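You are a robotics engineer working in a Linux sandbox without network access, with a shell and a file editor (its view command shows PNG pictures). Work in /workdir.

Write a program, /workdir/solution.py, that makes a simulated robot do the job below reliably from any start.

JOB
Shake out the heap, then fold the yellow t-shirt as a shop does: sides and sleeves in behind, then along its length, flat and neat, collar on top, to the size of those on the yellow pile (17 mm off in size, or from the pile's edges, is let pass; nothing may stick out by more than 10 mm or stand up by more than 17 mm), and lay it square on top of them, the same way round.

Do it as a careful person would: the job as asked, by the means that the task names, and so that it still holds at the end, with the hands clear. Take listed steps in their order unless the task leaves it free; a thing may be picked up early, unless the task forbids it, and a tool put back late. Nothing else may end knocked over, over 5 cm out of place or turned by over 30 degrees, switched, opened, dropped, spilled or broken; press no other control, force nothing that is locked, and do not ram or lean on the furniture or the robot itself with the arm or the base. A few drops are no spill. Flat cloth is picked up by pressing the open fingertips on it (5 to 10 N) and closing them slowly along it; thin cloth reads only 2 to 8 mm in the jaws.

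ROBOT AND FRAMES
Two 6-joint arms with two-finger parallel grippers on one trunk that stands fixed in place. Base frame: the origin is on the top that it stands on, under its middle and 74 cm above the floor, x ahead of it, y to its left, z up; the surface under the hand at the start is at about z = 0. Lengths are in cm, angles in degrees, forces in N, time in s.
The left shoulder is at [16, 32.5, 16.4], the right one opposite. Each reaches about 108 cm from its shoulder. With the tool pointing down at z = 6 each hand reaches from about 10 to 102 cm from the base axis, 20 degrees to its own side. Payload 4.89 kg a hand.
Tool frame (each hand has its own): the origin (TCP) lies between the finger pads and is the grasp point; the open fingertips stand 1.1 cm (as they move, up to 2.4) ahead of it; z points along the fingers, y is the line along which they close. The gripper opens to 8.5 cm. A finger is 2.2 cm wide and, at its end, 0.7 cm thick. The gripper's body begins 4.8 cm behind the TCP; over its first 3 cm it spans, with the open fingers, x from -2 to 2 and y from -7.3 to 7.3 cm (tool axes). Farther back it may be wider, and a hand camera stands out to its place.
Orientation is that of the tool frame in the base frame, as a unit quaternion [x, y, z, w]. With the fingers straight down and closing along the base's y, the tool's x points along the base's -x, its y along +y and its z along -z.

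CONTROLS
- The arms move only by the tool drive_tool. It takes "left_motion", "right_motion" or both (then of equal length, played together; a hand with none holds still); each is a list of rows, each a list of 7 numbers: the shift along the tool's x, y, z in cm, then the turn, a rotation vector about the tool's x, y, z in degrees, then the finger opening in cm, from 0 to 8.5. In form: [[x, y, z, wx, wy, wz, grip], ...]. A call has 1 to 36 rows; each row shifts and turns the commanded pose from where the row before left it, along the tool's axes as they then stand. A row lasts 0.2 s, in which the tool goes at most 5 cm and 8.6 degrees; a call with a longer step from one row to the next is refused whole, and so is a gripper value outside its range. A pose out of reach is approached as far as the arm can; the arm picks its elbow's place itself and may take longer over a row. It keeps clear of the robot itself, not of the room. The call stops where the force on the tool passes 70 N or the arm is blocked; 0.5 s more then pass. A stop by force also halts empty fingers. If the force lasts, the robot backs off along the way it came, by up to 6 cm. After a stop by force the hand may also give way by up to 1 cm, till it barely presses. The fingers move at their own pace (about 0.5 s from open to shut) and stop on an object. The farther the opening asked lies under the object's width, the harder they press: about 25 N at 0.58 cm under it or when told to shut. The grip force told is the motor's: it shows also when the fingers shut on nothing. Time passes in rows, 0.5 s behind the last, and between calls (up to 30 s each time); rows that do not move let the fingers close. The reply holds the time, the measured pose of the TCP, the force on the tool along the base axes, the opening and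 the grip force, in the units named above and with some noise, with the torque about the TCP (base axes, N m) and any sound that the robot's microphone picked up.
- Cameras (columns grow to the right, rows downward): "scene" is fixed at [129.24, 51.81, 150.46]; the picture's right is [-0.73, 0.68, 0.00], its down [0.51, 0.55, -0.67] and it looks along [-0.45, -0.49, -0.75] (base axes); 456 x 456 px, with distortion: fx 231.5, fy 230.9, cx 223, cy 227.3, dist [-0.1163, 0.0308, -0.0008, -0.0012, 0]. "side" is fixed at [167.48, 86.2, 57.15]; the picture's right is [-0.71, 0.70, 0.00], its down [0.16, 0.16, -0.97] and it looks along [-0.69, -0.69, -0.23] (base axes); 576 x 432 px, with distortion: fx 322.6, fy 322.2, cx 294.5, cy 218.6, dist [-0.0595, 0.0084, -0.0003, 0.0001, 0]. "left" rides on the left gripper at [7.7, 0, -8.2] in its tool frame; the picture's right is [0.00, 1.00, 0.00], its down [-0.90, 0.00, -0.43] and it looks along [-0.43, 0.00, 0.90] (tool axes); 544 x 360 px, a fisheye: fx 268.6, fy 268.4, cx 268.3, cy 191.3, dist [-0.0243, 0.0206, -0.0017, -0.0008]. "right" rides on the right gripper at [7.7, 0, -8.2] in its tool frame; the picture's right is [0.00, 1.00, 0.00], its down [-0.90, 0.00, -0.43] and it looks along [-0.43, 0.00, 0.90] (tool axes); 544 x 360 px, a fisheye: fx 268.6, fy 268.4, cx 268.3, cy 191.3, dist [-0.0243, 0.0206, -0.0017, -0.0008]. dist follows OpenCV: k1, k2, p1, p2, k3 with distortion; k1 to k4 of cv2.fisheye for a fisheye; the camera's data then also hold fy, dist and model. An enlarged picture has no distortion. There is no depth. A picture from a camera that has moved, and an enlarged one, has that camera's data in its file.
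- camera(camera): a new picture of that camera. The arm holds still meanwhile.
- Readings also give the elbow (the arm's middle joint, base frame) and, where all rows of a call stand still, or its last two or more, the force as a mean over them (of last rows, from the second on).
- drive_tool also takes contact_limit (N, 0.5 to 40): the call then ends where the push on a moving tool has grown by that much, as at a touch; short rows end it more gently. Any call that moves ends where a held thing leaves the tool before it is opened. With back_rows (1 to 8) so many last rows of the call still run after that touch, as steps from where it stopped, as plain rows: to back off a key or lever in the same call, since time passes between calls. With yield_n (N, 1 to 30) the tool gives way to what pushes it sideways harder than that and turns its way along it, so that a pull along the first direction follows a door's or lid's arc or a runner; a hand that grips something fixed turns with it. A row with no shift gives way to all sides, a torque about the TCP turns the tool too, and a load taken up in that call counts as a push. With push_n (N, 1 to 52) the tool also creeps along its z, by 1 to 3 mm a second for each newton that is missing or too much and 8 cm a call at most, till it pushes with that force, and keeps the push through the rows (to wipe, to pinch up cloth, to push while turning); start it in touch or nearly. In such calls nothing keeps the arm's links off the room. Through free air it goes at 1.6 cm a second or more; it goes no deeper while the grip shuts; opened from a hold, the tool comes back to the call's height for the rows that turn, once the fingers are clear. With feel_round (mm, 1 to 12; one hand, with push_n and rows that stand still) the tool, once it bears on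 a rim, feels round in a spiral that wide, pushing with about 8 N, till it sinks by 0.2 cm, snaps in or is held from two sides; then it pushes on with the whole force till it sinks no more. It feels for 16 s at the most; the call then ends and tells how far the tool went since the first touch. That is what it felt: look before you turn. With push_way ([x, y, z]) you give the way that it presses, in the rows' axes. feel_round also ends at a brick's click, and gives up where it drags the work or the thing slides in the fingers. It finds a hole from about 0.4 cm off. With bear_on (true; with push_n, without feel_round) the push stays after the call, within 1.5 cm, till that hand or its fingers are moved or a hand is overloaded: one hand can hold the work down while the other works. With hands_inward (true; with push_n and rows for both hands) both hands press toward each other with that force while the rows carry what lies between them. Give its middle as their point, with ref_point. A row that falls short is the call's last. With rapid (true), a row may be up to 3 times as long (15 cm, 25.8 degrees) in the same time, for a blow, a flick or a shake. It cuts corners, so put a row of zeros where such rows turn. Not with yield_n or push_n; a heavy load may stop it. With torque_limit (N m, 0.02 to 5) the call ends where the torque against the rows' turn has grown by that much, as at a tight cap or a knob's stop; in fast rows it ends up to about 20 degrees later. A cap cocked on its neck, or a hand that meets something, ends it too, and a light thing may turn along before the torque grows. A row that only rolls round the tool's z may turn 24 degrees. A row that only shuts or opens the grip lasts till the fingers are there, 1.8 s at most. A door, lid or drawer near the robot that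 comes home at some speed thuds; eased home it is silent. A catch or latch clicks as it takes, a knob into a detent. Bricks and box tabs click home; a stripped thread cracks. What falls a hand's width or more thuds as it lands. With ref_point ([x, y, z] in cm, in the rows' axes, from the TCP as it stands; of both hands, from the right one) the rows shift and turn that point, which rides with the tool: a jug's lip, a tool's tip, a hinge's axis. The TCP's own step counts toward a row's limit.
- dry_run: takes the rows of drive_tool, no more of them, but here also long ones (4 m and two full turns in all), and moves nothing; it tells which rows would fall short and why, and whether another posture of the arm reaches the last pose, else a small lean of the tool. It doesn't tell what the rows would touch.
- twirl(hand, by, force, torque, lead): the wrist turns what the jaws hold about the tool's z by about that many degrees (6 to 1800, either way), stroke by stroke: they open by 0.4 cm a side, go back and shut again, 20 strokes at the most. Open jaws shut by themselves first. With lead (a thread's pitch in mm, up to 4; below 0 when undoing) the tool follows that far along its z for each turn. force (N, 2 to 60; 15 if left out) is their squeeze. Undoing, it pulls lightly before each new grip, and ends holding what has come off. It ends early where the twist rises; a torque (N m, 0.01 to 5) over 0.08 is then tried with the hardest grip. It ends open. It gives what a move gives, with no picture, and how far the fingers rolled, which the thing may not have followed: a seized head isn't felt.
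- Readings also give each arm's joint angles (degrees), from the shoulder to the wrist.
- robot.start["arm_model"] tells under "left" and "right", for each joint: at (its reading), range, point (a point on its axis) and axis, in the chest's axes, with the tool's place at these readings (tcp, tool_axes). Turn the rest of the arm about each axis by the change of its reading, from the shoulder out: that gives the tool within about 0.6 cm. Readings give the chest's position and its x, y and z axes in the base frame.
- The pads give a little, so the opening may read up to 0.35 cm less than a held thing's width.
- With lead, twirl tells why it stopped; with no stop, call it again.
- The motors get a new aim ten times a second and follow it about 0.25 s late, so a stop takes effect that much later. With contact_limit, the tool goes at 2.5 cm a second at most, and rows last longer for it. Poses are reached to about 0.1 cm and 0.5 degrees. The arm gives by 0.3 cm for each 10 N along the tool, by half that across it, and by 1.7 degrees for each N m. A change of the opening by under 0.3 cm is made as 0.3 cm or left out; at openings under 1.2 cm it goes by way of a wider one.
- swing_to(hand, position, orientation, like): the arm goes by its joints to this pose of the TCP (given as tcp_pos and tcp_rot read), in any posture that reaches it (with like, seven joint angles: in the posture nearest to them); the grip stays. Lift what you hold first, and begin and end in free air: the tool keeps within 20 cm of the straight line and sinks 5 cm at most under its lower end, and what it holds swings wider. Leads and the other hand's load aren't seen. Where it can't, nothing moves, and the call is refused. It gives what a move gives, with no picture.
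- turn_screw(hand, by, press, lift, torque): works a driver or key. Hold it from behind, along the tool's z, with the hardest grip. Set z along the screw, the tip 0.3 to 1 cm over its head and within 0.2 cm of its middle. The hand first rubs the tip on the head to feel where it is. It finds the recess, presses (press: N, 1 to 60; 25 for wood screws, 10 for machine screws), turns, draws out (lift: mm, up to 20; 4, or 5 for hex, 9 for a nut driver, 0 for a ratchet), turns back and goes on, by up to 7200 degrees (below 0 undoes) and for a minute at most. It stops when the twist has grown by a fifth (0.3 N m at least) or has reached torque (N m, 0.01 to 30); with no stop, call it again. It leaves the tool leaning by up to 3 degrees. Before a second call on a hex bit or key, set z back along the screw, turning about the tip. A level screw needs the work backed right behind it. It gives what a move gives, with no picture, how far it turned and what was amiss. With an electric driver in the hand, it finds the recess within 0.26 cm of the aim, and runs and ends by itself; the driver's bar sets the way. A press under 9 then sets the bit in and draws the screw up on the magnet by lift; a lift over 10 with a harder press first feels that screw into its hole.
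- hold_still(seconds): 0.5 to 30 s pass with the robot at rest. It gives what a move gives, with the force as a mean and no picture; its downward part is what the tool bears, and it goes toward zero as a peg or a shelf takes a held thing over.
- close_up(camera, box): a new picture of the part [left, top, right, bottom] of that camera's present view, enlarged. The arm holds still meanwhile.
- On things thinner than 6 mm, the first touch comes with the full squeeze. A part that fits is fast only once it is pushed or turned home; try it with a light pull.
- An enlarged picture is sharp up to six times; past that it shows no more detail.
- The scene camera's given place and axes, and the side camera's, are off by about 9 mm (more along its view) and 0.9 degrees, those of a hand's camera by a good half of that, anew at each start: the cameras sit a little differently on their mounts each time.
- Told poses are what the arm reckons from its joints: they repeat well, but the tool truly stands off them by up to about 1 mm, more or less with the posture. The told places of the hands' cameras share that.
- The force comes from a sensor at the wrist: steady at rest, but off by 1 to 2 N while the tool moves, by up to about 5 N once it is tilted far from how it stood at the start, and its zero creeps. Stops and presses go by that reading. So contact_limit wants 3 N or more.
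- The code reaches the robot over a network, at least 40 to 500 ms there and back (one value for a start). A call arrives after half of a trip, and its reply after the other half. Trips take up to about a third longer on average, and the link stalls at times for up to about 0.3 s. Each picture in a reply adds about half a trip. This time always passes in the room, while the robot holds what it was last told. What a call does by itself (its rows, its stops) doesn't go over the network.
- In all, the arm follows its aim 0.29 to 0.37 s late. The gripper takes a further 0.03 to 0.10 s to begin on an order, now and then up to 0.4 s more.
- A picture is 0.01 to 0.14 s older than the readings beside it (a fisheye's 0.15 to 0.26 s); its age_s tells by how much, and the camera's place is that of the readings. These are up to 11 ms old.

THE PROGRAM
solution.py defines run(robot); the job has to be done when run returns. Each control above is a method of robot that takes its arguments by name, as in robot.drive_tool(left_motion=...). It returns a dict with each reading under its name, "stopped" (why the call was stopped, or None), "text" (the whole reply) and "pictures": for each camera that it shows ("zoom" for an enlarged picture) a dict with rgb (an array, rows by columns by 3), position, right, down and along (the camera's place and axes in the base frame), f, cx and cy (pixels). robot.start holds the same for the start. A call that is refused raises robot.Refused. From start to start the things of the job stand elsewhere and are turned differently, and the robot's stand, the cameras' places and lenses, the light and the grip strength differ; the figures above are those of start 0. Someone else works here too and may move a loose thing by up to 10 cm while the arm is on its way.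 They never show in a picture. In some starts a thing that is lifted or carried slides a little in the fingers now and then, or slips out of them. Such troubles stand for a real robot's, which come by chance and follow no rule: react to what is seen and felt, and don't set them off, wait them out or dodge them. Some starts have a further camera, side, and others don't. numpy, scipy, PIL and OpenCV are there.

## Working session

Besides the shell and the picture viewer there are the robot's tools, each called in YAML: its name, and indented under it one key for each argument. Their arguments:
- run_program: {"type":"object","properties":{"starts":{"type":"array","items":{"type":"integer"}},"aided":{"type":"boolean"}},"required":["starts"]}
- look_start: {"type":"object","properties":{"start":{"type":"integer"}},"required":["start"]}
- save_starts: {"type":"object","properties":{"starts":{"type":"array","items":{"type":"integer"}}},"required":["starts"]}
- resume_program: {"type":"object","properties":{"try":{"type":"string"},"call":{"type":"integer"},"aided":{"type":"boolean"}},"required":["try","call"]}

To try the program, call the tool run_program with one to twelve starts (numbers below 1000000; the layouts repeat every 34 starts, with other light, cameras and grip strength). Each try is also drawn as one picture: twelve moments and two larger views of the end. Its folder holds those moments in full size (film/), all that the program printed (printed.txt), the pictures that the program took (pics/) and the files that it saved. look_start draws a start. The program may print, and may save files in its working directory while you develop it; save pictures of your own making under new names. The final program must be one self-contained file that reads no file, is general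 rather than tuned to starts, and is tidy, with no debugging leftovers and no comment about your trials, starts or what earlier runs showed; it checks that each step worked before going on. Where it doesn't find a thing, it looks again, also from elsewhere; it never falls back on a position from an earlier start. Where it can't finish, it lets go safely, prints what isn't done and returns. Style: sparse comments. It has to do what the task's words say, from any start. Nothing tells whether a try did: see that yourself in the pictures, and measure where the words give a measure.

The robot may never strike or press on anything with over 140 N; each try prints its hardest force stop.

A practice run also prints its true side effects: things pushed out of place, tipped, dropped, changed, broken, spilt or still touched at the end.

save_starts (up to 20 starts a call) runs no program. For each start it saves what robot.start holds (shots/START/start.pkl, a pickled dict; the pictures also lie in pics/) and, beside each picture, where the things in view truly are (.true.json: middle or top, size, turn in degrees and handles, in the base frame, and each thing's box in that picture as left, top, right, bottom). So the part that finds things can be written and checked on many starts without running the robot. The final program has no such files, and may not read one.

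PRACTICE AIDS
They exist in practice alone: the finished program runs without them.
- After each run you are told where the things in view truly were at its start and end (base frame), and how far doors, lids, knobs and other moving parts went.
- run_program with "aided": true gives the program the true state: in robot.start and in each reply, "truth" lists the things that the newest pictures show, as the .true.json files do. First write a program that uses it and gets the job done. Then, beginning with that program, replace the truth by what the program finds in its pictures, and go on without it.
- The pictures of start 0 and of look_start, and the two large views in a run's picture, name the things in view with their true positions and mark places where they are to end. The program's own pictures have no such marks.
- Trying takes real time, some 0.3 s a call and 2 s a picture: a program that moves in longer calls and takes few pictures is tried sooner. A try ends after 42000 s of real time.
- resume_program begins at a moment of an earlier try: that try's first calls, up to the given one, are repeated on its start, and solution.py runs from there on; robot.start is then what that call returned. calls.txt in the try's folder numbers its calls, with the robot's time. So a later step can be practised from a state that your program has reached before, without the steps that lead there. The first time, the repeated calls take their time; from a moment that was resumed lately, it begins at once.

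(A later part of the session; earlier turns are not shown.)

```bash
cd /workdir; cat src/j_work.py
```

```text
# ---------------------------------------------------------------- carrying out plans

PRESS, STIFFNESS = 7.3, 33.0


class Hands:
    """Pinches cloth and takes it through a plan's stages."""

    def __init__(self, rig):
        self.rig = rig

    def holding(self):
        return np.array([0.1 < self.rig.width(i) < 2.2 and self.rig.state[i, 6] == 0 for i in (0, 1)])

    def pinch(self, plan, used=(True, True), inward=None):
        """Presses the open fingertips on the cloth and closes them along it; tells whether the hands hold it."""
        rig, used = self.rig, np.array(used)
        plan.states[:, ~used, 2] += 6
        rig.travel(*plan["above"][0])
        plan.states[..., 3] += 360 * np.round((rig.state[:, 3] - plan.states[0, :, 3]) / 360)
        above, goal = plan["above"][0], plan["pinch"][0]
        opening, lowest = above[0, 6], goal[:, 2] - 0.8
        goal[:, 6] = opening
        goal[:, 2] += 0.4 * np.sin(np.radians(np.hypot(goal[:, 4], goal[:, 5]))) - 0.08
        zero = np.array([rig.force(i)[2] for i in (0, 1)])
        for _ in range(8):
            rig.follow([goal], contact_limit=12)
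            push = np.array([rig.force(i)[2] for i in (0, 1)]) - zero
            say(rig, "press %s" % push.round(1))  # dev
            off = used & (np.abs(push - PRESS) > 3.3)
            if not off.any():
                break
            heights = np.where(push < 1.5, np.minimum(goal[:, 2], rig.state[:, 2] - 0.3), rig.state[:, 2] + (push - PRESS) / STIFFNESS)
            goal = rig.state.copy()
            goal[off, 2] = np.maximum(heights, lowest)[off]
        if inward is None:
            rows = np.repeat(rig.state[None], 4, axis=0)
            rows[..., 6] = opening * np.array([0.72, 0.45, 0.2, 0])[:, None]
        else:
            rows = self.scoop(opening, inward)
        rows[-2::-2, :, :4] += [(*0.11 * heading(yaw), 0, 1.0) for yaw in rig.state[:, 3]]
        rig.play(rows)
        say(rig, "pinched")  # dev
        if self.holding()[used].all():
            return True
        self.let_go()
        return False

    def scoop(self, opening, inward):
        """Rows in which the inner finger stays on the cloth while the outer one pushes its edge up."""
        rig = self.rig
        gaps = np.linspace(opening, 0.8, 7)
        for share in (1.0, 0.5, 0.0):
            rows = np.repeat(rig.state[None], len(gaps), axis=0)
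            rolls = 20 * np.linspace(0, 1, len(gaps)) ** 2
            rows[..., 4:6] -= share * (STYLE[1] == "scoop") * (rolls - rolls[0])[:, None, None] * inward
            rots = rotations(rows)
            inner = REACH * rots[..., 2] + (gaps[:, None] / 2 * np.sign(rots[0, :, :2, 1] @ inward))[..., None] * rots[..., 1] * (STYLE[1] != "sym")
            rows[..., :3] += inner[0] - inner
            rows[..., 6] = gaps[:, None]
            rows = np.concatenate([rows[1:], rows[-1:]])
            rows[..., 6] = np.r_[gaps[:-1], 0][:, None]
            if rig.room(rows).min() > 2.8:
                break
        log("scoop", STYLE[1], share)  # dev
        return rows

    def move(self, keys, step=4.6, **options):
        """Follows the keys to their end, also where the cloth slips out of a hand."""
        rig = self.rig
        rows = densify(np.concatenate([rig.state[None], keys]), step)
        while len(rows):
            held = self.holding().sum()
            stopped = rig.play(rows, **options)
            say(rig, "moved")  # dev
            if not stopped:
                break
            if self.holding().sum() >= held:
                raise Trouble("the arms were stopped on their way")
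            reached = np.abs(rows - rig.state)[..., :3].sum((1, 2)).argmin()
            rows = densify(np.concatenate([rig.state[None], rows[min(reached + 1, len(rows) - 1):]]))

    def stretch(self, plan, most=9.0):
        """Moves the hands apart till the cloth is taut and fits the rest of the plan to that; gives their distance."""
        rig, planned = self.rig, plan["stretch"][-1]
        left, right = fingertips(planned)
        apart = np.array([[1], [-1]]) * np.r_[unit(left - right), 0, 0, 0, 0] / 2
        later = plan.states[np.flatnonzero(plan.stages == "stretch")[-1]:]
        widest = max([extra for extra in np.arange(0, most + 0.1, 1.5) if rig.room(planned + extra * apart) > 2.8], default=0)
        if self.holding().all():
            rig.follow([planned + widest * apart], contact_limit=4)
            say(rig, "stretched")  # dev
        gap = dist(*fingertips(rig.state)) - 0.9
        extra = gap - dist(left, right)
        if extra > 0:
            extra = max([share * extra for share in (0.25, 0.5, 0.75, 1) if rig.room(later + share * extra * apart).min() > 2.5], default=0)
        later += extra * apart
        return gap

    def shake(self, plan):
        down, up = plan["shake"]
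        self.move([up])
        if self.holding().all():
            self.rig.follow([down, down, up, up, down, down, up], step=14, turn=24, rapid=True)
            say(self.rig, "shaken")  # dev

    def release(self, plan):
        self.rig.follow([plan[stage][-1] for stage in ("open", "wipe", "rise")], step=[0.06, 1.2, 4.6])
        say(self.rig, "released")  # dev

    def let_go(self):
        """Opens the fingers, low down if they hold cloth, and lifts them clear."""
        rig = self.rig
        if self.holding().any():
            rig.follow([[changed(state, z=min(state[2], 15)) for state in rig.state]], contact_limit=8)
        opened = np.array([changed(state, (0, 0, 0.3), grip=max(state[6], 4.0)) for state in rig.state])
        rig.follow([opened, [changed(state, z=max(state[2], 12)) for state in opened]], step=[0.11, 4.6])


# ---------------------------------------------------------------- the job

class Job:
    def __init__(self, robot):
        self.rig = Rig(robot)
        self.eyes, self.hands = Eyes(self.rig), Hands(self.rig)
        self.todo = ["finding the shirt and the pile", "shaking the shirt out", "folding its sides in", "folding it onto the pile"]

    def find(self):
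        """Surveys the table, and tells the pile from the heap."""
        for rise in (0, 5, -4):
            TAG[0] = "survey"  # dev
            try:
                views = self.eyes.survey(rise)
                table = MAP.fill(find_table(views))
                self.eyes.table = MAP.depth(table)
                yellow, others = find_things(views, table)
                yellow.sort(key=lambda mask: -mask.sum())
                centres = [MAP.points()[mask][:, :2].mean(0) for mask in yellow]
                log("yellow", [(c.round(1).tolist(), m.sum() / 4) for c, m in zip(centres, yellow)], "others", [(MAP.points()[m][:, :2].mean(0).round().tolist(), m.sum() / 4) for m in others])  # dev
                for k, centre in enumerate(centres if len(centres) > 1 else []):
                    pile = self.see_pile(centre)
                    if pile:
                        self.scene = Scene(self.rig, table, others)
                        self.scene.set_pile(pile)
                        self.place = centres[k == 0]
                        return
            except Trouble as trouble:
                print("Looking again:", trouble)
        raise Trouble("the heap and the yellow pile were not both found")

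    def see_pile(self, centre, shunned=False):
        TAG[0] = "pile"  # dev
        return as_pile(self.eyes.look(centre, 5.0, 19.0, 38.0, 28.0), centre, self.eyes.table, shunned)

    def see_shirt(self, radius=31.0):
        """The shirt's outline, looked for farther around where it isn't wholly in view."""
        TAG[0] = "shirt"  # dev
        pile, shape = self.scene.pile, None
        for wider in (0, 8, 20):
            views = self.eyes.look(self.place, 0.5, radius + wider, min(60.0, 15 + 1.25 * (radius + wider)), enlarged=wider < 20)
            for view in views:
                view.cover(np.array([at(corner, z) for corner in pile.corners(1.2) for z in (0.0, pile.top)]))
            try:
                shape = Shape(views, self.place, 0.5, self.eyes.table, np.any([~self.scene.table, *self.scene.others], axis=0))
            except Trouble:
                continue
            self.place = shape.centre
            log("shape", shape.centre.round(1), "area", round(shape.area), "cut", round(shape.cut, 3), "red", shape.reds)  # dev
            if shape.cut < 0.02 or wider:
                break
        if shape is None:
            raise Trouble("the shirt is not to be seen")
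        return shape

    def spread(self):
        """Hangs the shirt by its tips, then by its hem, till it lies flat and face down; gives its outline and frame."""
        shunned, hem_tries, radius = [], 0, 22.0
        for cycle in range(12):
            budget(cycle)  # dev
            shape, radius = self.see_shirt(radius), 31.0
            frame, miss = shape.hem(reach=10)
            if miss < 0.6:
                frame = shape.hem(reach=20, angles=[frame.angle])[0]
            u, v = frame.uv(shape.rim).T
            armpits = [u[side * v > HALF_WIDTH + 1.5].max(initial=0) for side in (1, -1)]
            face = -1 if shape.red_side(frame) * self.scene.pile.red_side > 0 else 1
            tucked = -shape.grid.sample(shape.depth, frame.xy(np.concatenate([SHOULDER, SHOULDER * [1, -1]]))).min()
            log("hem", "tucked", round(tucked, 1), frame.origin.round(1), round(frame.angle, 1), "miss", round(miss, 2), "top", u.min().round(1), "reach", v.max().round(1), v.min().round(1), "armpits", np.round(armpits, 1), "face", face, shape.red_side(frame))  # dev
            plan = NO_PLAN
            if miss < 0.6:
                if u.min() < 2.2 and shape.red is None and tucked < (1.0 if cycle < 5 else 2.5):
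                    if self.layout.folding_cost(frame, 300) < 300:
                        return shape, frame
                if hem_tries < 4 and max(armpits) < 26 and (u.min() < 2.2 or hem_tries < 2):
                    plan, lay = self.by_the_hem(shape, frame, face)
            hem_tries = hem_tries + 1 if plan.cost < np.inf else 0
            if not hem_tries:
                plan, lay = self.by_the_tips(shape, shunned)
            log("plan", "hem" if hem_tries else "tips", round(plan.cost, 1), plan.twists, "lay", lay.end.round(), round(bearing(lay.way)), lay.side, "pinch", plan["pinch"].round(1).tolist())  # dev
            if not self.hands.pinch(plan):
                shunned = [] if hem_tries or shunned else [fingertips(plan["pinch"][0])[:, :2]]
                continue
            self.hands.move(plan["lift"])
            gap = self.hands.stretch(plan)
            log("gap", round(gap, 1))  # dev
            if hem_tries != 1:
                self.hands.shake(plan)
            self.hands.move(np.concatenate([plan["shake"][-1:], plan["lay"]]), step=3)
            by_sleeves = -3.5 < gap - SLEEVE_SPAN < 7.5 or not self.hands.holding().all()
            shunned = [] if hem_tries or by_sleeves else [fingertips(self.rig.state)[:, :2]]
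            self.hands.release(plan)
            self.place = lay.end - (20 if hem_tries else 13) * lay.way
        raise Trouble("the shirt does not come to lie flat")

    def by_the_hem(self, shape, frame, face):
        corners = [shape.hem_corner(frame, side, HALF_WIDTH - 1.5, 1.1) for side in (1, -1)]
        options = [(corners[::side], self.layout.folding[side * face]) for side in (1, -1)]
        return self.layout.spreading(options, 2.7, HEM_SPAN, FLIPS)

    def by_the_tips(self, shape, shunned):
        """Plans to hang the shirt by the two tips of its outline that lie farthest apart."""
        pairs = sorted(itertools.combinations(shape.corners(), 2), key=lambda pair: -dist(pair[0][0], pair[1][0]) - 4 * (pair[0][1] + pair[1][1]))
        lays = self.layout.opening_places(SLEEVE_SPAN, 32)
        for (a, _), (b, _) in pairs[:12]:
            if not any(max(min(dist(tip, spot) for spot in spots) for tip in (a, b)) < 6 for spots in shunned):
                tips = [shape.inside(tip, 1.3) for tip in (a, b)]
                plan, lay = self.layout.spreading([(tips[::order], lays) for order in (1, -1)], 3.0, SLEEVE_SPAN, TWISTS)
                if lay:
                    return plan, lay
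        raise Trouble("no two tips of the shirt are within reach")

    def fold_sides(self, shape, frame):
        """Folds one side in, then the other; gives the strip's outline and frame."""
        half, halves = self.scene.pile.width / 2, [HALF_WIDTH, HALF_WIDTH]
        for k, side in enumerate((1, -1)):
            for attempt in range(4):
                u, v = frame.uv(shape.rim).T
                out = side * v - half
                needed = [out[u < 22].max() > 2.2, out[u > 30].max() > 2.2]
                log("side", side, "frame", frame.origin.round(1), round(frame.angle, 1), "edge", shape.edge(frame, side, 2, 40)[::2].round(1), needed)  # dev
                if not any(needed):
                    break
                if attempt == 3:
                    raise Trouble("a side of the shirt stays out")
                self.fold_side(shape, frame, side, half - 0.25, needed)
                self.place = frame.xy((LENGTH / 2, 0))
                shape = self.see_shirt(28.0)
                fits = [shape.hem([*halves[:k], reach, *halves[k + 1:]], angles=[frame.angle]) for reach in (half, HALF_WIDTH)]
                frame, miss = min(fits, key=lambda fit: fit[1])
                log("refit", [round(fit[1], 2) for fit in fits])  # dev
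                if miss > 1.0:
                    raise Trouble("the shirt has lost its shape")
            halves[k] = half
            frame = self.squared(shape, frame, [1, -1][:k + 1], half)
        log("strip", frame.origin.round(1), round(frame.angle, 1), (shape.edge(frame, 1, 4, 42) + shape.edge(frame, -1, 4, 42))[::2].round(1))  # dev
        return shape, shape.box(frame.angle)

    @staticmethod
    def squared(shape, frame, sides, half):
        """The frame that runs along the folded edges."""
        offsets = np.mean([side * (shape.edge(frame, side, 6, 41) - half) for side in sides], axis=0)
        slope, offset = np.polyfit(np.arange(6, 42), offsets, 1)
        return Frame(frame.xy((0, offset)), frame.angle + math.degrees(slope))

    def fold_side(self, shape, frame, side, crease, needed):
        u, v = frame.uv(shape.rim).T
        k = np.argmax(np.where(u < 22, side * v - 0.45 * u, -np.inf))
        tip = np.array([u[k], v[k]])
        sleeve = frame.uv(shape.inside(frame.xy(tip + 1.5 * unit([14, side * 15] - tip)), 1.1))
        hem = np.array([LENGTH - 1.6, side * (np.median(shape.edge(frame, side, LENGTH - 4, LENGTH - 2)) - 1.1)])
        grips = np.where(np.array(needed)[:, None], [sleeve, hem], np.array([SLEEVE_GRIP, HEM_GRIP]) * [1, side])
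        plan = self.layout.side_fold(frame, grips, side * crease, 250)
        if plan is NO_PLAN:
            raise Trouble("a side of the shirt is out of reach")
        has_hem = frame.uv(plan["pinch"][0, :, :2])[:, 0] > 25
        log("fold", grips.round(1).tolist(), round(plan.cost, 1), plan["pinch"].round(1).tolist(), plan["fold"][-1].round(1).tolist())  # dev
        if self.hands.pinch(plan, np.where(has_hem, needed[1], needed[0])):
            self.hands.move(plan["fold"], step=3.5)
            self.hands.release(plan)

    def see_folded(self, box):
        self.place = box.centre
        shape = self.see_shirt(box.length / 2 + 7)
        box = shape.box(box.angle)
        log("box", box.origin.round(1), np.round([box.angle, box.length, box.width], 1))  # dev
        return shape, box

    def fold_hem(self, shape, box):
        """Folds the strip's hem up to its collar."""
        for _ in range(3):
            plan = self.layout.hem_fold(box, max(self.scene.pile.length + 0.8 * (STYLE[0] == 'F'), box.length / 2))
            if plan is NO_PLAN:
                raise Trouble("the hem is out of reach")
            log("hem fold", round(plan.cost, 1), plan["pinch"].round(1).tolist(), plan["fold"][-1].round(1).tolist())  # dev
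            if self.hands.pinch(plan):
                self.hands.move(plan["fold"], step=4)
                self.hands.release(plan)
                snap(self.rig, at(box.xy((11, 0)), 2), 17, "hemfold")  # dev
                box = Box(box.xy((11.5, 0)), box.angle, 26, box.width)
            shape, box = self.see_folded(box)
            if box.length < 27:
                return shape, box
        raise Trouble("the hem does not stay folded")

    def stack(self, shape, box):
        """Lifts the folded shirt and lays it on the pile."""
        pile = not box.top and self.see_pile(self.scene.pile.centre, MAP.fill(box.corners(1.5)))
        if pile:
            self.scene.set_pile(pile)
        for attempt in range(3):
            plan = self.layout.placing(box)
            if plan is NO_PLAN:
                raise Trouble("the pile is out of reach with the shirt")
            log("stack", box.origin.round(1), np.round([box.angle, box.length, box.width], 1), round(plan.cost, 1), plan["pinch"].round(1).tolist(), plan["lay"][-1].round(1).tolist())  # dev
            if self.hands.pinch(plan, inward=np.sign(box.length / 2 - grip_u(box)) * box.axes[0]) and lifted(self, plan, box):
                break
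            shape, box = self.see_folded(box) if not box.top else (shape, box)
        else:
            raise Trouble("the folded shirt cannot be picked up")
        self.hands.move(plan["lift"][2:], step=4)
        snap(self.rig, fingertips(self.rig.state).mean(0) - box.length / 2 * UP, box.length / 2 + 6, "hang")  # dev
        self.hands.move(plan["lay"], step=3)
        snap(self.rig, at(self.scene.pile.centre, 7), 17, "laid")  # dev
        self.hands.release(plan)
        self.plan = plan  # dev

    def check(self):
        pile = self.scene.pile
        TAG[0] = "final"  # dev
        views = self.eyes.look(pile.centre, pile.top + 2, 19.0, 38.0, 28.0)
        snap(self.rig, at(pile.centre, 7), 17, "end")  # dev
        keep("pilebox", vars(pile))  # dev

    def do(self):
        self.find()
        self.layout = Layout(Planner(self.rig, self.scene))
        self.todo.pop(0)
        shape, frame = self.spread()
        self.todo.pop(0)
        shape, box = self.fold_sides(shape, frame)
        self.todo.pop(0)
        shape, box = self.fold_hem(shape, box)
        self.stack(shape, box)
        self.check()
        again(self, box)  # dev
        self.todo.pop(0)


def run(robot):
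    setup(robot)  # dev
    job = Job(robot)
    try:
        job.do()
    except (Trouble, robot.Refused) as trouble:
        log("TROUBLE", trouble)  # dev
        job.hands.let_go()
        print(f"Stopped: {trouble}. Not done: {', '.join(job.todo)}.")
```

```bash
cd /workdir; cat src/h_places.py src/dev.py src/a_head.py
```

```text
# ---------------------------------------------------------------- choosing where to work

class Layout:
    """Ranks the places on the table for laying the shirt out and for folding it."""

    def __init__(self, planner):
        self.planner, self.scene, self.arms = planner, planner.scene, planner.rig.arms
        self.grid = Grid((15, 0), 92, 4.0)
        self.ease = {z: [self._ease(arm, z) for arm in self.arms] for z in (0.0, HANG)}
        spots = MAP.points()[::5, ::5, :2][self.scene.free[::5, ::5] > 10]
        self.angles = np.tile(np.arange(0, 360, 15), len(spots))
        self.centres = np.repeat(spots, 24, axis=0)
        ways = np.stack([np.cos(np.radians(self.angles)), np.sin(np.radians(self.angles))], -1)
        self.axes = np.stack([ways, ways[:, ::-1] * [-1, 1]], 1)
        self.pile_sides = {side: self._pile_cost(side) for side in (1, -1)}
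        self.folding = {side: self._folding_places(side) for side in (1, -1)}
        log("layout", self.pile_sides, {k: [(l.end.round().tolist(), round(bearing(l.way)), round(l.cost, 1)) for l in v] for k, v in self.folding.items()})  # dev

    def _ease(self, arm, z):
        tips = self.grid.points(z)[:, :, None]
        leans = np.array([size * heading(way) for size in (25, 50) for way in range(0, 360, 45)] + [(0, 0)])
        states = np.zeros((*tips.shape[:2], len(leans), 7))
        states[..., 3] = np.degrees(np.arctan2(tips[..., 1] - arm.base[1], tips[..., 0] - arm.base[0]))
        states[..., 4:6] = leans
        rots = rotations(states)
        room = arm.solve(tips - REACH * rots[..., 2], rots)[2]
        return np.minimum((strain(room) + (leans ** 2).sum(1) / 700).min(-1), 100)

    def effort(self, left, right, z=0.0):
        """A quick guess at the cost of having the hands at these places."""
        lines = [np.stack([arm.base[:2] + 0 * tip, tip], -2)[..., None, :, :] for arm, tip in zip(self.arms, (left, right))]
        apart = segment_gaps(*lines)[..., 0, 0]
        reach = sum(self.grid.sample(ease, tip) for ease, tip in zip(self.ease[z], (left, right)))
        return reach + 0.08 * np.maximum(0, 15 - apart) ** 2

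    def _xy(self, u, v):
        """That spot of the shirt for every candidate place."""
        return self.centres + np.array([u - LENGTH / 2, v]) @ self.axes

    def _pair(self, u, v, z=0.0):
        return self.effort(self._xy(u, v), self._xy(u, -v), z)

    def _crowding(self, outline):
        ring = np.concatenate([np.linspace(a, b, 5)[1:] for a, b in zip(outline, np.roll(outline, -1, axis=0))])
        margin = np.min([MAP.sample(self.scene.free, self._xy(*uv)) for uv in ring], axis=0)
        return 0.25 * np.maximum(0, 5 - margin) ** 2 + 10 * np.maximum(0, -margin)

    def _laying(self, u, side, gap):
        return self._pair(u - LAY_BACK, side * gap / 2, HANG) + self._pair(u, side * gap / 2)

    def _best(self, costs, count):
        """The cheapest candidates that differ from one another."""
        costs, chosen = costs.copy(), []
        while len(chosen) < count and costs.min() < 100:
            k = costs.argmin()
            chosen.append(k)
            costs[(np.linalg.norm(self.centres - self.centres[k], axis=1) < 7) & (np.abs(wrap(self.angles - self.angles[k])) < 20)] = np.inf
        return chosen

    def _folded(self, frame, length):
        return Box(frame.xy((length / 2, 0)), frame.angle, length, self.scene.pile.width)

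    def _pile_cost(self, side):
        path = Path()
        pile_keys(path, self.scene.pile, side, self.scene.pile)
        return self.planner.fit(path).cost

    def _folding_places(self, side):
        """Lays, with the left hand on that side, after which the shirt can be folded and taken to the pile."""
        crease, costs = self.scene.pile.width / 2, self._crowding(OUTLINE - [[2, 0]] * (OUTLINE[:, :1] < 5))
        for flap in (1, -1):
            spots = [[self._xy(u, flap * across) for u, across in (grip, (grip[0], 2 * crease - grip[1]))] for grip in (SLEEVE_GRIP, HEM_GRIP)]
            costs += np.minimum(*(sum(self.effort(*pair) for pair in zip(*spots[::order])) for order in (1, -1)))
        costs += np.minimum(*(self._pair(grip_u(self.scene.pile), 7.7 * s) + self.pile_sides[s] - min(self.pile_sides.values()) for s in (1, -1)))
        costs += np.minimum(*(self._pair(LENGTH - 1, 7.7 * s) + self._pair(3, 7.7 * s) for s in (1, -1)))
        costs += self._laying(HEM_GRIP[0], side, HEM_SPAN)
        lays = []
        for k in self._best(costs, 8):
            frame = Frame(self._xy(0, 0)[k], self.angles[k])
            lay = Lay(frame.xy((HEM_GRIP[0], 0)), frame.angle, side, self._crowding(OUTLINE)[k])
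            bound = min([120.0] + [other.cost + 10 for other in lays])
            lay.cost += self.planner.fit(lay.finish(Path(), HEM_SPAN), bound=bound).cost
            if lay.cost < bound:
                lay.cost += self.folding_cost(frame, bound - lay.cost)
            if lay.cost < bound:
                lays.append(lay)
        return sorted(lays, key=lambda lay: lay.cost)

    def folding_cost(self, frame, bound):
        cost = 0.0
        for flap in (1, -1):
            grips = np.array([SLEEVE_GRIP, HEM_GRIP]) * [1, flap]
            cost += self.side_fold(frame, grips, flap * self.scene.pile.width / 2, bound - cost).cost
        least = min(self.pile_sides.values())
        cost += self.hem_fold(self._folded(frame, LENGTH), self.scene.pile.length, bound - cost).cost
        return cost + self.placing(self._folded(frame, self.scene.pile.length - 1), bound - cost + least).cost - least

    def _cheapest(self, paths, bound):
        best = NO_PLAN
        for path in sorted(paths, key=lambda path: self.effort(*path.marks[1][:, :2])):
            if bound > 0:
                best = min(best, self.planner.fit(path, bound=min(bound, best.cost)), key=lambda plan: plan.cost)
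        return best

    def side_fold(self, frame, grips, crease, bound=150.0):
        return self._cheapest([side_fold_path(frame, grips, crease, order) for order in (1, -1)], bound)

    def hem_fold(self, strip, crease, bound=250.0):
        return self._cheapest([hem_fold_path(strip, crease, side) for side in (1, -1)], bound)

    def placing(self, packet, bound=250.0):
        sides = [side for side, cost in self.pile_sides.items() if cost < bound] or [1, -1]
        return self._cheapest([place_path(packet, self.scene.pile, side) for side in sides], bound)

    def opening_places(self, gap, length):
        """Lays after which the end that comes down first, `length` behind the hands, can be taken for the last lay."""
        outline = np.array([(LENGTH - length, 17), (LENGTH - 8, 17), (LENGTH, gap / 2 + 2)])
        costs = self._crowding(np.concatenate([outline, outline[::-1] * [1, -1]]))
        onward = {side: min([60.0] + [lay.cost for lay in lays]) for side, lays in self.folding.items()}
        grips = {side: self._pair(LENGTH - length + 4, -side * 14) for side in (1, -1)}
        costs += sum(np.minimum(*(1.5 * grips[s] + onward[s * face] for s in (1, -1))) for face in (1, -1)) / 2 - min(onward.values())
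        lays = []
        for side in (1, -1):
            total = costs + self._laying(LENGTH, side, gap)
            lays += [Lay(self._xy(LENGTH, 0)[k], self.angles[k], side, total[k]) for k in self._best(total, 6)]
        return sorted(lays, key=lambda lay: lay.cost)

    def spreading(self, options, opening, gap, twists):
        """The cheapest of the options (the two hands' grips, lays), as its plan and its lay."""
        best, chosen, tries = NO_PLAN, None, []
        for points, lays in options:
            line = hand_line(bearing(points[0] - points[1]))
            pinches = self.planner.plans(pinch_path(points, 0.0, line, opening), twists, 100.0)[:3]
            tries += [(pinches[0].cost + lay.cost + abs(lay.line - line) / 90, points, lay, pinches) for lay in lays if pinches]
        for least, points, lay, pinches in sorted(tries, key=lambda entry: entry[0])[:8]:
            if least < best.cost:
                pairs = [pinch.twists for pinch in pinches] if len(twists) > 4 else twists
                plan = self.planner.fit(lay.path_from(points, opening, gap), pairs, min(150.0, best.cost - lay.cost))
                if plan.cost + lay.cost < best.cost:
                    best, chosen = plan, lay
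                    best.cost += lay.cost
        return best, chosen


import pickle, time
T0 = time.time()
COUNT = [0]
def keep(name, obj):
    COUNT[0] += 1
    with open("k%03d_%s.pkl" % (COUNT[0], name), "wb") as f: pickle.dump(obj, f)
def log(*a):
    with open("log.txt", "a") as f: print(*a, file=f)
def say(rig, tag):
    L = rig.reply
    log(tag, "t=%.1f real=%.0f" % (L["clock"], time.time() - T0), *[f"{h[0]}:{L[h+'_tcp_pos']} F{L[h+'_wrist_force']} w{L[h+'_width']}" for h in HANDS], L["stopped"] or "")
def tee(rep):
    for t in rep.get("truth", []):
        if t["name"] == "yellow t-shirt": return t
TAG = ["x"]
def tell(rep):
    t = tee(rep)
    if t: log("   ", COUNT[0], TAG[0], t["own_corners"], t["neck"], t["lies_open"], t["top_z"], "real=%.0f" % (time.time() - T0))
def budget(cycle):
    if time.time() - T0 > LIMIT[0]: raise Trouble("dev budget")
LIMIT = [2400]
CAMS = {}
KEYS = {(41, 59, 28, 39, 5, 34): 0, (40, 49, 28, 39, 5, 32): 1, (56, 3, 30, 51, -50, 27): 2, (52, 58, 37, 39, 2, 32): 3, (41, 60, 29, 39, 4, 30): 4, (40, 45, 36, 39, 2, 36): 5, (41, 52, 34, 47, 1, 29): 6, (44, 55, 31, 46, 9, 31): 7, (40, 46, 36, 39, 5, 35): 8, (54, 14, 33, 59, -49, 34): 9, (42, 55, 35, 39, 4, 34): 10, (56, 7, 29, 47, -46, 31): 11, (41, 54, 29, 47, 2, 30): 12, (39, 54, 32, 56, 2, 31): 13, (60, 2, 30, 54, -47, 35): 14, (54, 57, 26, 47, 8, 36): 15, (47, 1, 27, 45, -34, 37): 16, (46, 11, 37, 58, -37, 35): 17, (45, 61, 30, 38, 7, 37): 18, (55, 10, 28, 48, -36, 35): 19, (44, 56, 30, 39, 5, 33): 20, (55, 11, 27, 56, -36, 34): 21, (44, 60, 27, 39, 3, 36): 22, (37, 55, 27, 39, 2, 35): 23, (45, 52, 28, 39, 3, 36): 24, (55, 10, 32, 60, -51, 34): 25, (42, 58, 34, 47, 3, 32): 26, (46, 62, 29, 47, 1, 27): 27, (42, 60, 31, 46, 9, 30): 28, (56, 6, 37, 55, -33, 35): 29, (44, 51, 28, 39, 5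, 37): 30, (47, 63, 29, 39, 3, 35): 31, (52, 56, 35, 39, 0, 36): 32, (39, 52, 32, 47, 9, 32): 33}
def which(robot):
    k = np.array(robot.start['left_tcp_pos'] + robot.start['right_tcp_pos'])
    return min(KEYS.items(), key=lambda e: dist(e[0], k))[1]

VARIANTS = {}
def setup(robot):
    STYLE[:] = VARIANTS.get(which(robot), STYLE); log("start", which(robot), STYLE)
def snap(rig, point, half, tag):
    if "side" not in rig.robot.start["pictures"] or not hasattr(rig.robot, "dry_run"): return
    v = View(rig.robot.start["pictures"]["side"]); c = v.pixels(point); r = half * v.focal[0] / dist(v.place, point)
    try:
        rep = rig.robot.close_up(camera="side", box=np.clip([c - r, c + r], 0, v.clear.shape[::-1]).round().astype(int).ravel().tolist())
    except rig.robot.Refused as e: return log("snap refused", e)
    keep("side-" + tag, dict(pic=rep["pictures"]["zoom"], truth=rep.get("truth"))); TAG0 = TAG[0]; TAG[0] = tag; tell(rep); TAG[0] = TAG0
def lifted(job, plan, box):
    job.hands.move(plan["lift"][:2], step=3); rig = job.rig
    if not hasattr(rig.robot, "dry_run"): return True
    snap(rig, fingertips(rig.state).mean(0) - 4 * UP, 15, "lifted")
    v = View(rig.robot.start["pictures"]["scene"]); c = v.pixels(fingertips(rig.state).mean(0) - 4 * UP)
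    try: rep = rig.robot.close_up(camera="scene", box=np.clip([c - 35, c + 35], 0, v.clear.shape[::-1]).round().astype(int).ravel().tolist())
    except rig.robot.Refused: return True
    keep("side-scene", dict(pic=rep["pictures"]["zoom"], truth=rep.get("truth"))); TAG[0] = "lifted"; tell(rep); t = tee(rep)
    if STYLE[0] == "H" or not t: return job.hands.holding().all()
    if t["neck"][2] - box.top > 6 and min(c[2] for c in t["own_corners"][:2]) - box.top > 6 and job.hands.holding().all(): return True
    log("NOT LIFTED", STYLE)
    way = -box.axes[0]; back = plan["lift"][:1].copy(); back[..., 2] -= 1.8; back[..., :2] += 2.0 * way
    job.hands.move(np.concatenate([plan["lift"][:1], back]), step=3)
    o = back[0].copy(); o[:, 6] = 1.7; w = o.copy(); w[:, :2] += 4.2 * way; r = w.copy(); r[:, 2] += 6
    rig.follow([o, w, r], step=[0.06, 1.2, 4.6]); say(rig, "put back")
    STYLE[1] = {"sym": "hold", "hold": "scoop", "scoop": "hold"}[STYLE[1]]
    return False
def again(job, box):
    if time.time() - T0 > LIMIT[0] + 2400: return
    pile = job.scene.pile; STYLE[1] = STYLE[2]
    job.stack(None, Box(pile.centre, pile.angle, pile.length - 0.4, box.width, pile.top)); job.check()
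"""Shakes out a heaped t-shirt, folds it as a shop does and lays it on the pile. Lengths are in cm."""
import itertools
import math

import cv2
import numpy as np
from scipy import ndimage
from scipy.optimize import least_squares
from scipy.spatial import cKDTree
from scipy.spatial.transform import Rotation

HANDS = ("left", "right")
OTHER = {"left": "right", "right": "left"}
UP = np.array([0.0, 0.0, 1.0])


def unit(v):
    v = np.asarray(v, float)
    return v / np.maximum(np.linalg.norm(v, axis=-1, keepdims=True), 1e-9)


def dist(a, b):
    return float(np.linalg.norm(np.asarray(a, float) - b))


def heading(deg):
    return np.array([math.cos(math.radians(deg)), math.sin(math.radians(deg))])


def bearing(v):
    return math.degrees(math.atan2(v[1], v[0]))


def wrap(deg):
    return (deg + 180.0) % 360.0 - 180.0


def perp(v):
    return np.array([-v[1], v[0]])


def at(xy, z):
    return np.array([xy[0], xy[1], z], float)


def tool(yaw, lean=(0.0, 0.0)):
    """Fingers down, the camera looking along yaw; lean (degrees along x, y) tips the wrist that way."""
    upright = Rotation.from_euler("z", yaw, degrees=True).as_matrix() @ np.diag([-1.0, 1.0, -1.0])
    return Rotation.from_rotvec([-lean[1], lean[0], 0.0], degrees=True).as_matrix() @ upright
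```

```bash
cd /workdir; cat src/b_kin.py src/c_rig.py src/f_scene.py
```

```text
# ---------------------------------------------------------------- arm geometry

UPPER, FORE, OFFSET, WRIST, FLANGE = 42.5, 39.2, 13.4, 10.0, 24.2
MAST = np.array([[[0, 0, 0], [0, 0, 6]], [[-7, 0, 10], [4, 0, 10]], [[0, 0, 8], [-15, 0, 78]],
                 [[-13, 0, 78], [-13, 0, 90]]], float)
MAST_RADII = np.array([5.5, 4.5, 2.5, 6.0])
MAST_SLACK = np.array([0.5, 0.5, 1.0, 1.5, 2.0, 2.5, 2.5, 2.5, 2.5])
LINK_RADII = np.array([7.5, 7.5, 5.5, 6.0, 4.5, 4.2, 4.2, 4.2, 2.2, 2.5, 1.5])


def segment_gaps(a, b):
    """Distances between the segments a (..., m, 2, dim) and b (..., n, 2, dim), as (..., m, n)."""
    a, b = (np.moveaxis(x, (-2, -1), (0, 1)).astype(np.float32, order="C") for x in (a[..., :, None, :, :], b[..., None, :, :, :]))
    u, v, w = a[1] - a[0], b[1] - b[0], [p - q for p, q in zip(a[0], b[0])]
    uu, vv, uv, uw, vw = (sum(p * q for p, q in zip(x, y)) for x, y in ((u, u), (v, v), (u, v), (u, w), (v, w)))
    s = np.clip((uv * vw - vv * uw) / np.maximum(uu * vv - uv * uv, 1e-3), 0, 1)
    t = np.clip((uv * s + vw) / (vv + 1e-6), 0, 1)
    s = np.clip((uv * t - uw) / (uu + 1e-6), 0, 1)
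    return np.sqrt(sum((z + s * x - t * y) ** 2 for x, y, z in zip(u, v, w)))


class Arm:
    """Closed-form posture (elbow up) of one arm, with its links as capsules."""

    def __init__(self, start, hand):
        model = start["arm_model"][hand]
        self.base = np.array(model["point"][0]) + start["chest position"]
        self.side = model["axis"][0][2]
        self.limits = np.delete(np.array(model["range"]), 2, axis=0)

    def solve(self, pos, rot):
        """For arrays of poses: the joint angles, the links, and the room (cm) left by the arm's own limits."""
        x, y, z = rot[..., 0], rot[..., 1], rot[..., 2]
        wrist = pos - FLANGE * z
        d = wrist - self.base
        radius = np.hypot(d[..., 0], d[..., 1])
        az = np.arctan2(d[..., 1], d[..., 0]) - self.side * np.arcsin(np.minimum(OFFSET / (radius + 1e-9), 1))
        out = np.stack([np.cos(az), np.sin(az), 0 * az], -1)
        across = self.side * np.cross(UP, out)
        axis5 = self.side * unit(np.cross(z, across))
        elbow_end = d - WRIST * axis5
        r, h = (elbow_end * out).sum(-1), elbow_end[..., 2]
        span = np.hypot(r, h)
        bend = np.arccos(np.clip((span ** 2 - UPPER ** 2 - FORE ** 2) / (2 * UPPER * FORE), -1, 1))
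        lift = np.arctan2(r, h) - np.arctan2(FORE * np.sin(bend), UPPER + FORE * np.cos(bend))
        joints = np.degrees(np.stack([
            self.side * ((az + np.pi) % (2 * np.pi) - np.pi), lift, bend,
            lift + bend + np.arctan2(axis5[..., 2], (axis5 * out).sum(-1)),
            np.arccos(np.clip((z * across).sum(-1), -1, 1)),
            self.side * np.arctan2((axis5 * y).sum(-1), -(axis5 * x).sum(-1))], -1))
        base = self.base + 0 * pos
        elbow = base + UPPER * (np.sin(lift)[..., None] * out + np.cos(lift)[..., None] * UP)
        knuckle = wrist - WRIST * axis5
        lens = pos + 7.7 * x - 9.0 * z
        links = np.stack([np.stack(ends, -2) for ends in (
            (base - 16 * UP, base + UP), (base, base + 15 * across), (base + 13.8 * across, elbow + 13.8 * across),
            (elbow + 15 * across, elbow + across), (elbow + 0.7 * across, knuckle - 12.7 * across),
            (knuckle - 14 * across, knuckle), (knuckle - 1.5 * axis5, wrist), (wrist - 1.5 * z, pos - 10 * z),
            (lens - 2 * y, lens + 2 * y), (pos - 6 * z - 4.5 * y, pos - 6 * z + 4.5 * y), (pos - 4 * z, pos + z))], -3)
        joint_room = np.minimum(joints - self.limits[:, 0], self.limits[:, 1] - joints)
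        joint_room[..., 4] = np.minimum(joints[..., 4], 180 - joints[..., 4]) - 15
        own = segment_gaps(links[..., :3, :, :], links[..., 5:, :, :]) - LINK_RADII[:3, None] - LINK_RADII[5:]
        hand = segment_gaps(links[..., 4:5, :, :], links[..., 8:, :, :]) - LINK_RADII[4] - LINK_RADII[8:]
        mast = segment_gaps(MAST, links[..., 2:, :, :]) - MAST_RADII[:, None] - LINK_RADII[2:] + MAST_SLACK
        room = np.minimum.reduce([joint_room.min(-1) / 2, UPPER + FORE - span, radius - OFFSET - 3,
                                  own.min((-1, -2)), hand.min((-1, -2)), mast.min((-1, -2))])
        return joints, links, room


def arms_gap(links_a, links_b):
    return (segment_gaps(links_a, links_b) - LINK_RADII[:, None] - LINK_RADII).min((-1, -2))


def arms_gaps(links_a, links_b, far=6.5):
    """The gap for each of one arm's postures with each of the other's; wide gaps are not worked out."""
    means = [links.mean(0) for links in (links_a, links_b)]
    spread = [np.linalg.norm(links - mean, axis=-1).max((0, 2)) + LINK_RADII for links, mean in zip((links_a, links_b), means)]
    m, n = np.nonzero(segment_gaps(*means) - spread[0][:, None] - spread[1] < far)
    gaps = segment_gaps(links_a.swapaxes(0, 1)[m], links_b.swapaxes(0, 1)[n])
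    return (gaps - (LINK_RADII[m] + LINK_RADII[n])[:, None, None]).min(0, initial=far)


# ---------------------------------------------------------------- motion

FLOOR = 17.0
SCALES = np.array([1, 1, 1, 0.2, 0.4, 0.4, 0])


class Trouble(Exception):
    """A step did not work."""


def pose(xy, z, yaw, grip, lean=(0.0, 0.0)):
    """A hand's state: place, yaw, lean along x and y, finger opening."""
    return np.array([xy[0], xy[1], z, yaw, lean[0], lean[1], grip], float)


def changed(state, shift=(0.0, 0.0), z=None, grip=None):
    state = state.copy()
    state[:len(shift)] += shift
    if z is not None:
        state[2] = z
    if grip is not None:
        state[6] = grip
    return state


def rotations(states):
    flat = states.reshape(-1, 7)
    lean = Rotation.from_rotvec(np.stack([-flat[:, 5], flat[:, 4], 0 * flat[:, 0]], -1), degrees=True)
    turn = Rotation.from_euler("z", flat[:, 3], degrees=True)
    return ((lean * turn).as_matrix() * [-1.0, 1.0, -1.0]).reshape(states.shape[:-1] + (3, 3))


def densify(keys, step=4.6, turn=8.0):
    """Key states (n, 2, 7) of both hands, the first where they stand, to one state a row."""
    steps = np.broadcast_to(step, len(keys) - 1)
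    rows = []
    for a, b, length in zip(keys, keys[1:], steps):
        d = b - a
        spin, tilt = np.abs(d[:, 3]), np.hypot(d[:, 4], d[:, 5])
        lean = np.radians(np.maximum(np.hypot(a[:, 4], a[:, 5]), np.hypot(b[:, 4], b[:, 5])))
        count = max(np.linalg.norm(d[:, :3], axis=1).max() / length, np.sqrt(spin ** 2 + tilt ** 2 + spin * tilt * lean).max() / turn, 1)
        count = math.ceil(count - 1e-6)
        rows += [a + d * (k + 1) / count for k in range(count)]
    return np.array(rows)


def shortened(keys, free):
    """The keys after the first, without those that can be skipped."""
    way, k = [], 0
    while k < len(keys) - 1:
        k = next(n for n in range(len(keys) - 1, k, -1) if n == k + 1 or free(keys[k], keys[n]))
        way.append(keys[k])
    return np.array(way)


class Rig:
    """Both arms, driven by states in the base frame."""

    def __init__(self, robot):
        self.robot = robot
        self.arms = [Arm(robot.start, hand) for hand in HANDS]
        self.random = np.random.default_rng(0)
        self.state = np.zeros((2, 7))
        self.state[:, 6] = [8.5 if robot.start[hand + "_width"] > 1.5 else 0.0 for hand in HANDS]
        self.read(robot.start)

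    def read(self, reply):
        self.reply = reply
        for i, hand in enumerate(HANDS):
            rot = Rotation.from_quat(reply[hand + "_tcp_rot"]).as_matrix()
            lean = unit(-rot[:2, 2]) * math.degrees(math.acos(min(1.0, -rot[2, 2])))
            yaw = bearing(-(tool(0, lean) @ tool(0).T).T[:2] @ rot[:, 0])
            joints = reply[hand + "_joint angles"]
            near = self.arms[i].side * (joints[0] - joints[6])
            give = 0.03 * max(0.0, reply[hand + "_wrist_force"][2] - 2.0)
            place = np.array(reply[hand + "_tcp_pos"]) - give * UP
            self.state[i, :6] = [*place, near + wrap(yaw - near), *lean]
        return reply

    def width(self, i):
        return self.reply[HANDS[i] + "_width"]

    def force(self, i):
        return np.array(self.reply[HANDS[i] + "_wrist_force"])

    def unwound(self, i, state):
        """The same state, with the yaw that lies within the wrist's range."""
        joints = self.arms[i].solve(state[:3], rotations(state))[0]
        near = self.arms[i].side * (joints[0] - joints[5])
        return np.array([*state[:3], near + wrap(state[3] - near), *state[4:]])

    def rooms(self, states):
        """For pairs of states (..., 2, 7): the clearance of the left arm, of the right arm, and between the two."""
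        solved = [arm.solve(states[..., i, :3], rotations(states[..., i, :])) for i, arm in enumerate(self.arms)]
        return np.stack([solved[0][2], solved[1][2], arms_gap(solved[0][1], solved[1][1])], -1)

    def room(self, states):
        return self.rooms(states).min(-1)

    def play(self, rows, **options):
        """Sends the states (n, 2, 7) as rows; returns why the robot stopped, or None."""
        states = np.concatenate([self.state[None], rows])
        rots = rotations(states)
        motion = {}
        for i, hand in enumerate(HANDS):
            if np.ptp(states[:, i], axis=0).max() > 1e-6:
                before = rots[:-1, i].transpose(0, 2, 1)
                shifts = np.einsum("nij,nj->ni", before, np.diff(states[:, i, :3], axis=0))
                turns = Rotation.from_matrix(before @ rots[1:, i]).as_rotvec(degrees=True)
                motion[hand + "_motion"] = np.hstack([shifts, turns, np.clip(states[1:, i, 6:], 0, 8.5)])
        for first in range(0, len(rows) if motion else 0, 36):
            self.read(self.robot.drive_tool(**{k: m[first:first + 36].tolist() for k, m in motion.items()}, **options))
            self.state[:, 6] = rows[first:first + 36][-1, :, 6]
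            if self.reply["stopped"]:
                return self.reply["stopped"]
        return None

    def follow(self, keys, step=4.6, turn=8.0, **options):
        return self.play(densify(np.concatenate([self.state[None], keys]), step, turn), **options)

    def settle(self):
        self.read(self.robot.hold_still(seconds=0.5))

    def route(self, goal, margin):
        """Key states that take the hands to the goal, clear of the robot and above what lies on the table."""
        ends = np.array([self.state, goal])
        spare = self.rooms(ends) - 0.25

        def free(*keys):
            rows = densify(np.array(keys), 3.0, 6.0)
            away = rows[:, None] - ends
            lowest = np.minimum(FLOOR, (ends[..., 2] + 2 * np.linalg.norm(away[..., :2], axis=-1)).min(1))
            far = np.linalg.norm(away * SCALES, axis=-1)
            need = np.minimum(margin, (spare + 0.04 * np.concatenate([far, far.max(-1, keepdims=True)], -1)).min(1))
            return (rows[..., 2] > lowest - 0.1).all() and (self.rooms(rows) >= need).all()

        def joined(a, b):
            ways = ([a, b], [a, np.array([b[0], a[1]]), b], [a, np.array([a[0], b[1]]), b])
            return next((way for way in ways if free(*way)), None)

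        raised, moving = ends.copy(), np.linalg.norm((goal - self.state) * SCALES, axis=-1) > 0.5
        raised[:, moving, 2] = np.maximum(raised[:, moving, 2], FLOOR)
        trees = [[[end, top] if free(end, top) else [end]] for end, top in zip(ends, raised)]
        side, branch = 0, trees[0][0]
        for attempt in range(1500):
            if branch:
                other = min(trees[1 - side], key=lambda way: np.linalg.norm((way[-1] - branch[-1]) * SCALES) * self.random.uniform(1, 2))
                middle = joined(branch[-1], other[-1])
                if middle:
                    return shortened((branch + middle + other[::-1])[::1 - 2 * side], free)
            side = attempt % 2
            branch = trees[side][self.random.integers(len(trees[side]))]
            branch = branch + [self.wander(branch[-1])]
            branch = branch if free(*branch[-2:]) else None
            trees[side] += [branch] if branch else []
        raise Trouble("no free way for the arms")

    def wander(self, states):
        """The states with one hand moved at random, mostly up and toward upright."""
        states, i, size = states.copy(), self.random.integers(2), self.random.choice([4, 10, 20])
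        states[i, :6] += size * self.random.normal([0, 0, 0.4, 0, 0, 0], [1, 1, 0.6, 2, 1, 1])
        states[i, 2] = min(states[i, 2], 55)
        states[i, 4:6] *= 1 - size / 25
        states[i] = self.unwound(i, states[i])
        return states

    def travel(self, left=None, right=None):
        goal = np.array([self.state[i] if s is None else self.unwound(i, s) for i, s in enumerate((left, right))])
        for margin in (3.8, 5.0, 6.0):
            keys = self.route(goal, margin)
            keys[:, :, 6] = goal[:, 6]
            if not self.follow(keys) and np.abs(self.state - goal)[:, :3].max() < 2.0:
                return
            log("SHORT", margin, keys.round(1).tolist(), self.state.round(1).tolist(), self.reply["text"])  # dev
        raise Trouble("an arm did not get through")


# ---------------------------------------------------------------- the table and what lies on it

MAP = Grid((15, 0), 100, 0.5)


def find_table(views):
    """The corners of the rectangle whose edges all views agree on."""
    total, count = np.zeros((2, MAP.size, MAP.size), np.float32), np.zeros((MAP.size, MAP.size), np.float32)
    for view in views:
        rgb, seen = view.flat(MAP)
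        slopes = np.array(np.gradient(MAP.blur(grey(rgb), 0.5))[::-1])
        total += seen * slopes / (np.hypot(*slopes) + 0.015)
        count += seen
    edge, known = total / np.maximum(count, 2), count > 0
    ticks, best = np.arange(-120, 120, 0.5), (-np.inf, None)

    def evidence(angle):
        axes = np.array([heading(angle), heading(angle + 90)])
        turned = np.stack(np.meshgrid(ticks, ticks, indexing="ij"), -1) @ axes
        cells = MAP.cells(turned).astype(np.float32)
        x, y, seen = (cv2.remap(layer, cells, None, cv2.INTER_LINEAR) for layer in (*edge, known.astype(np.float32)))
        return axes, [np.abs(x * axes[0, 0] + y * axes[0, 1]), np.abs(x * axes[1, 0] + y * axes[1, 1]).T], [seen, seen.T]

    angles = np.arange(0, 90, 0.5)
    sharpness = [sum(np.sort((layer ** 2).sum(1))[-6:].sum() for layer in evidence(a)[1]) for a in angles]
    axes, layers, seen = evidence(angles[np.argmax(sharpness)])
    lines = []
    for layer in layers:
        profile = (layer ** 2).sum(1)
        peaks = np.flatnonzero(profile == ndimage.maximum_filter1d(profile, 7))
        peaks = peaks[np.argsort(-profile[peaks])]
        lines += [peaks[ticks[peaks] < -2][:6], peaks[ticks[peaks] > 2][:6]]
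    sums = [np.cumsum(ndimage.maximum_filter1d(layer, 3, axis=0) - 0.3 * s, axis=1) for layer, s in zip(layers, seen)]
    for a, b, c, d in itertools.product(*lines):
        score = (sums[0][[a, b], d] - sums[0][[a, b], c]).sum() + (sums[1][[c, d], b] - sums[1][[c, d], a]).sum()
        score -= 0.3 * (b - a + d - c)
        if score > best[0] and min(b - a, d - c) > 100:
            best = (score, ticks[[[a, c], [b, c], [b, d], [a, d]]] @ axes)
    log("table", best[0], best[1].round().tolist())  # dev
    if best[0] < 0:
        raise Trouble("the table's edges were not found")
    return best[1]


def colours(rgb, table):
    """What is yellow and what is red in a picture, told against the bare table in that picture."""
    if table.sum() < 100:
        return np.zeros((2, *table.shape), bool)
    red, green, blue = np.moveaxis(np.log(cv2.GaussianBlur(rgb, (0, 0), 0.8).astype(np.float32) + 8), -1, 0)
    yellow, red = green - blue - 0.8 * (red - green), red - green - 0.3 * (green - blue)
    bare = table & (yellow < np.percentile(yellow[table], 15) + 0.12)
    yellow, red = yellow - np.median(yellow[bare]), red - np.median(red[bare])
    strong = yellow[table & (yellow > 0.16)]
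    return yellow > max(0.12, 0.45 * np.median(strong) if len(strong) > 100 else 0.16), red > 0.11


def votes(masks, seen):
    """For each cell, the share of the views seeing it that put it in the mask."""
    return np.sum(np.array(masks) & seen, axis=0) / np.maximum(np.sum(seen, axis=0), 1)


def hull(points):
    return cv2.convexHull(np.asarray(points, np.float32))[:, 0].astype(float)


def find_things(views, table):
    """The footprints of the yellow things and of all others."""
    yellow, busy, seen = [], [], []
    for view in views:
        rgb, clear = view.flat(MAP, 2.0)
        clear &= MAP.grow(table, -2)
        yellow.append(ndimage.binary_fill_holes(MAP.close(colours(rgb, clear)[0], 1.5)))
        sharp = np.hypot(*np.gradient(grey(rgb))) > 0.06
        busy.append(MAP.blur(sharp & clear, 2.0) > 0.12 * MAP.blur(clear, 2.0))
        seen.append(clear)
    yellow = [MAP.fill(hull(MAP.outline(piece))) for piece in MAP.pieces(MAP.close(votes(yellow, seen) > 0.6, -1), 60)]
    busy = votes(busy, seen) > 0.8
    for piece in yellow:
        busy &= ~MAP.grow(piece, 6)
    others = MAP.pieces(MAP.close(MAP.close(busy, 2), -3), 50)
    return yellow, [MAP.fill(hull(MAP.outline(piece))) for piece in others]


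class Frame:
    """Shirt coordinates laid on the table: u runs from the collar to the hem, v across."""

    def __init__(self, origin, angle):
        self.origin, self.angle = np.asarray(origin, float), angle
        self.axes = np.array([heading(angle), heading(angle + 90)])

    def xy(self, uv):
        return self.origin + np.asarray(uv, float) @ self.axes

    def uv(self, xy):
        return (np.asarray(xy, float) - self.origin) @ self.axes.T


class Box(Frame):
    """A folded shirt's rectangle, with the origin in the middle of its collar end."""

    def __init__(self, centre, angle, length, width, top=0.0):
        super().__init__(centre - length / 2 * heading(angle), angle)
        self.centre, self.length, self.width, self.top = centre, length, width, top

    def corners(self, margin=0.0):
        signs = np.array([(1, 1), (-1, 1), (-1, -1), (1, -1)])
        return self.centre + signs * [self.length / 2 + margin, self.width / 2 + margin] @ self.axes


class Scene:
    """The table and what has to be left alone on it."""

    def __init__(self, rig, table, others):
        self.table, self.others = table, others
        self.feet = [(arm.base[:2], 8.5) for arm in rig.arms] + [(np.zeros(2), 6.0)]
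        self.set_pile(None)

    def set_pile(self, pile):
        self.pile = pile
        things = [(mask, 10.0) for mask in self.others]
        if pile:
            things.append((MAP.fill(pile.corners(1.5)), pile.top))
        free = self.table.copy()
        self.height = np.zeros(free.shape, np.float32)
        for mask, top in things:
            free &= ~mask
            self.height = np.maximum(self.height, np.clip(top + 1.5 * (MAP.depth(mask) + 1.5), 0, top))
        for centre, radius in self.feet:
            free &= np.linalg.norm(MAP.points()[..., :2] - centre, axis=-1) > radius
        self.free = MAP.depth(free)

    def headroom(self, links):
        ends = links[..., 4:10, :, :]
        return (ends[..., 2] - LINK_RADII[4:10, None] - MAP.sample(self.height, ends[..., :2])).min((-1, -2))
```

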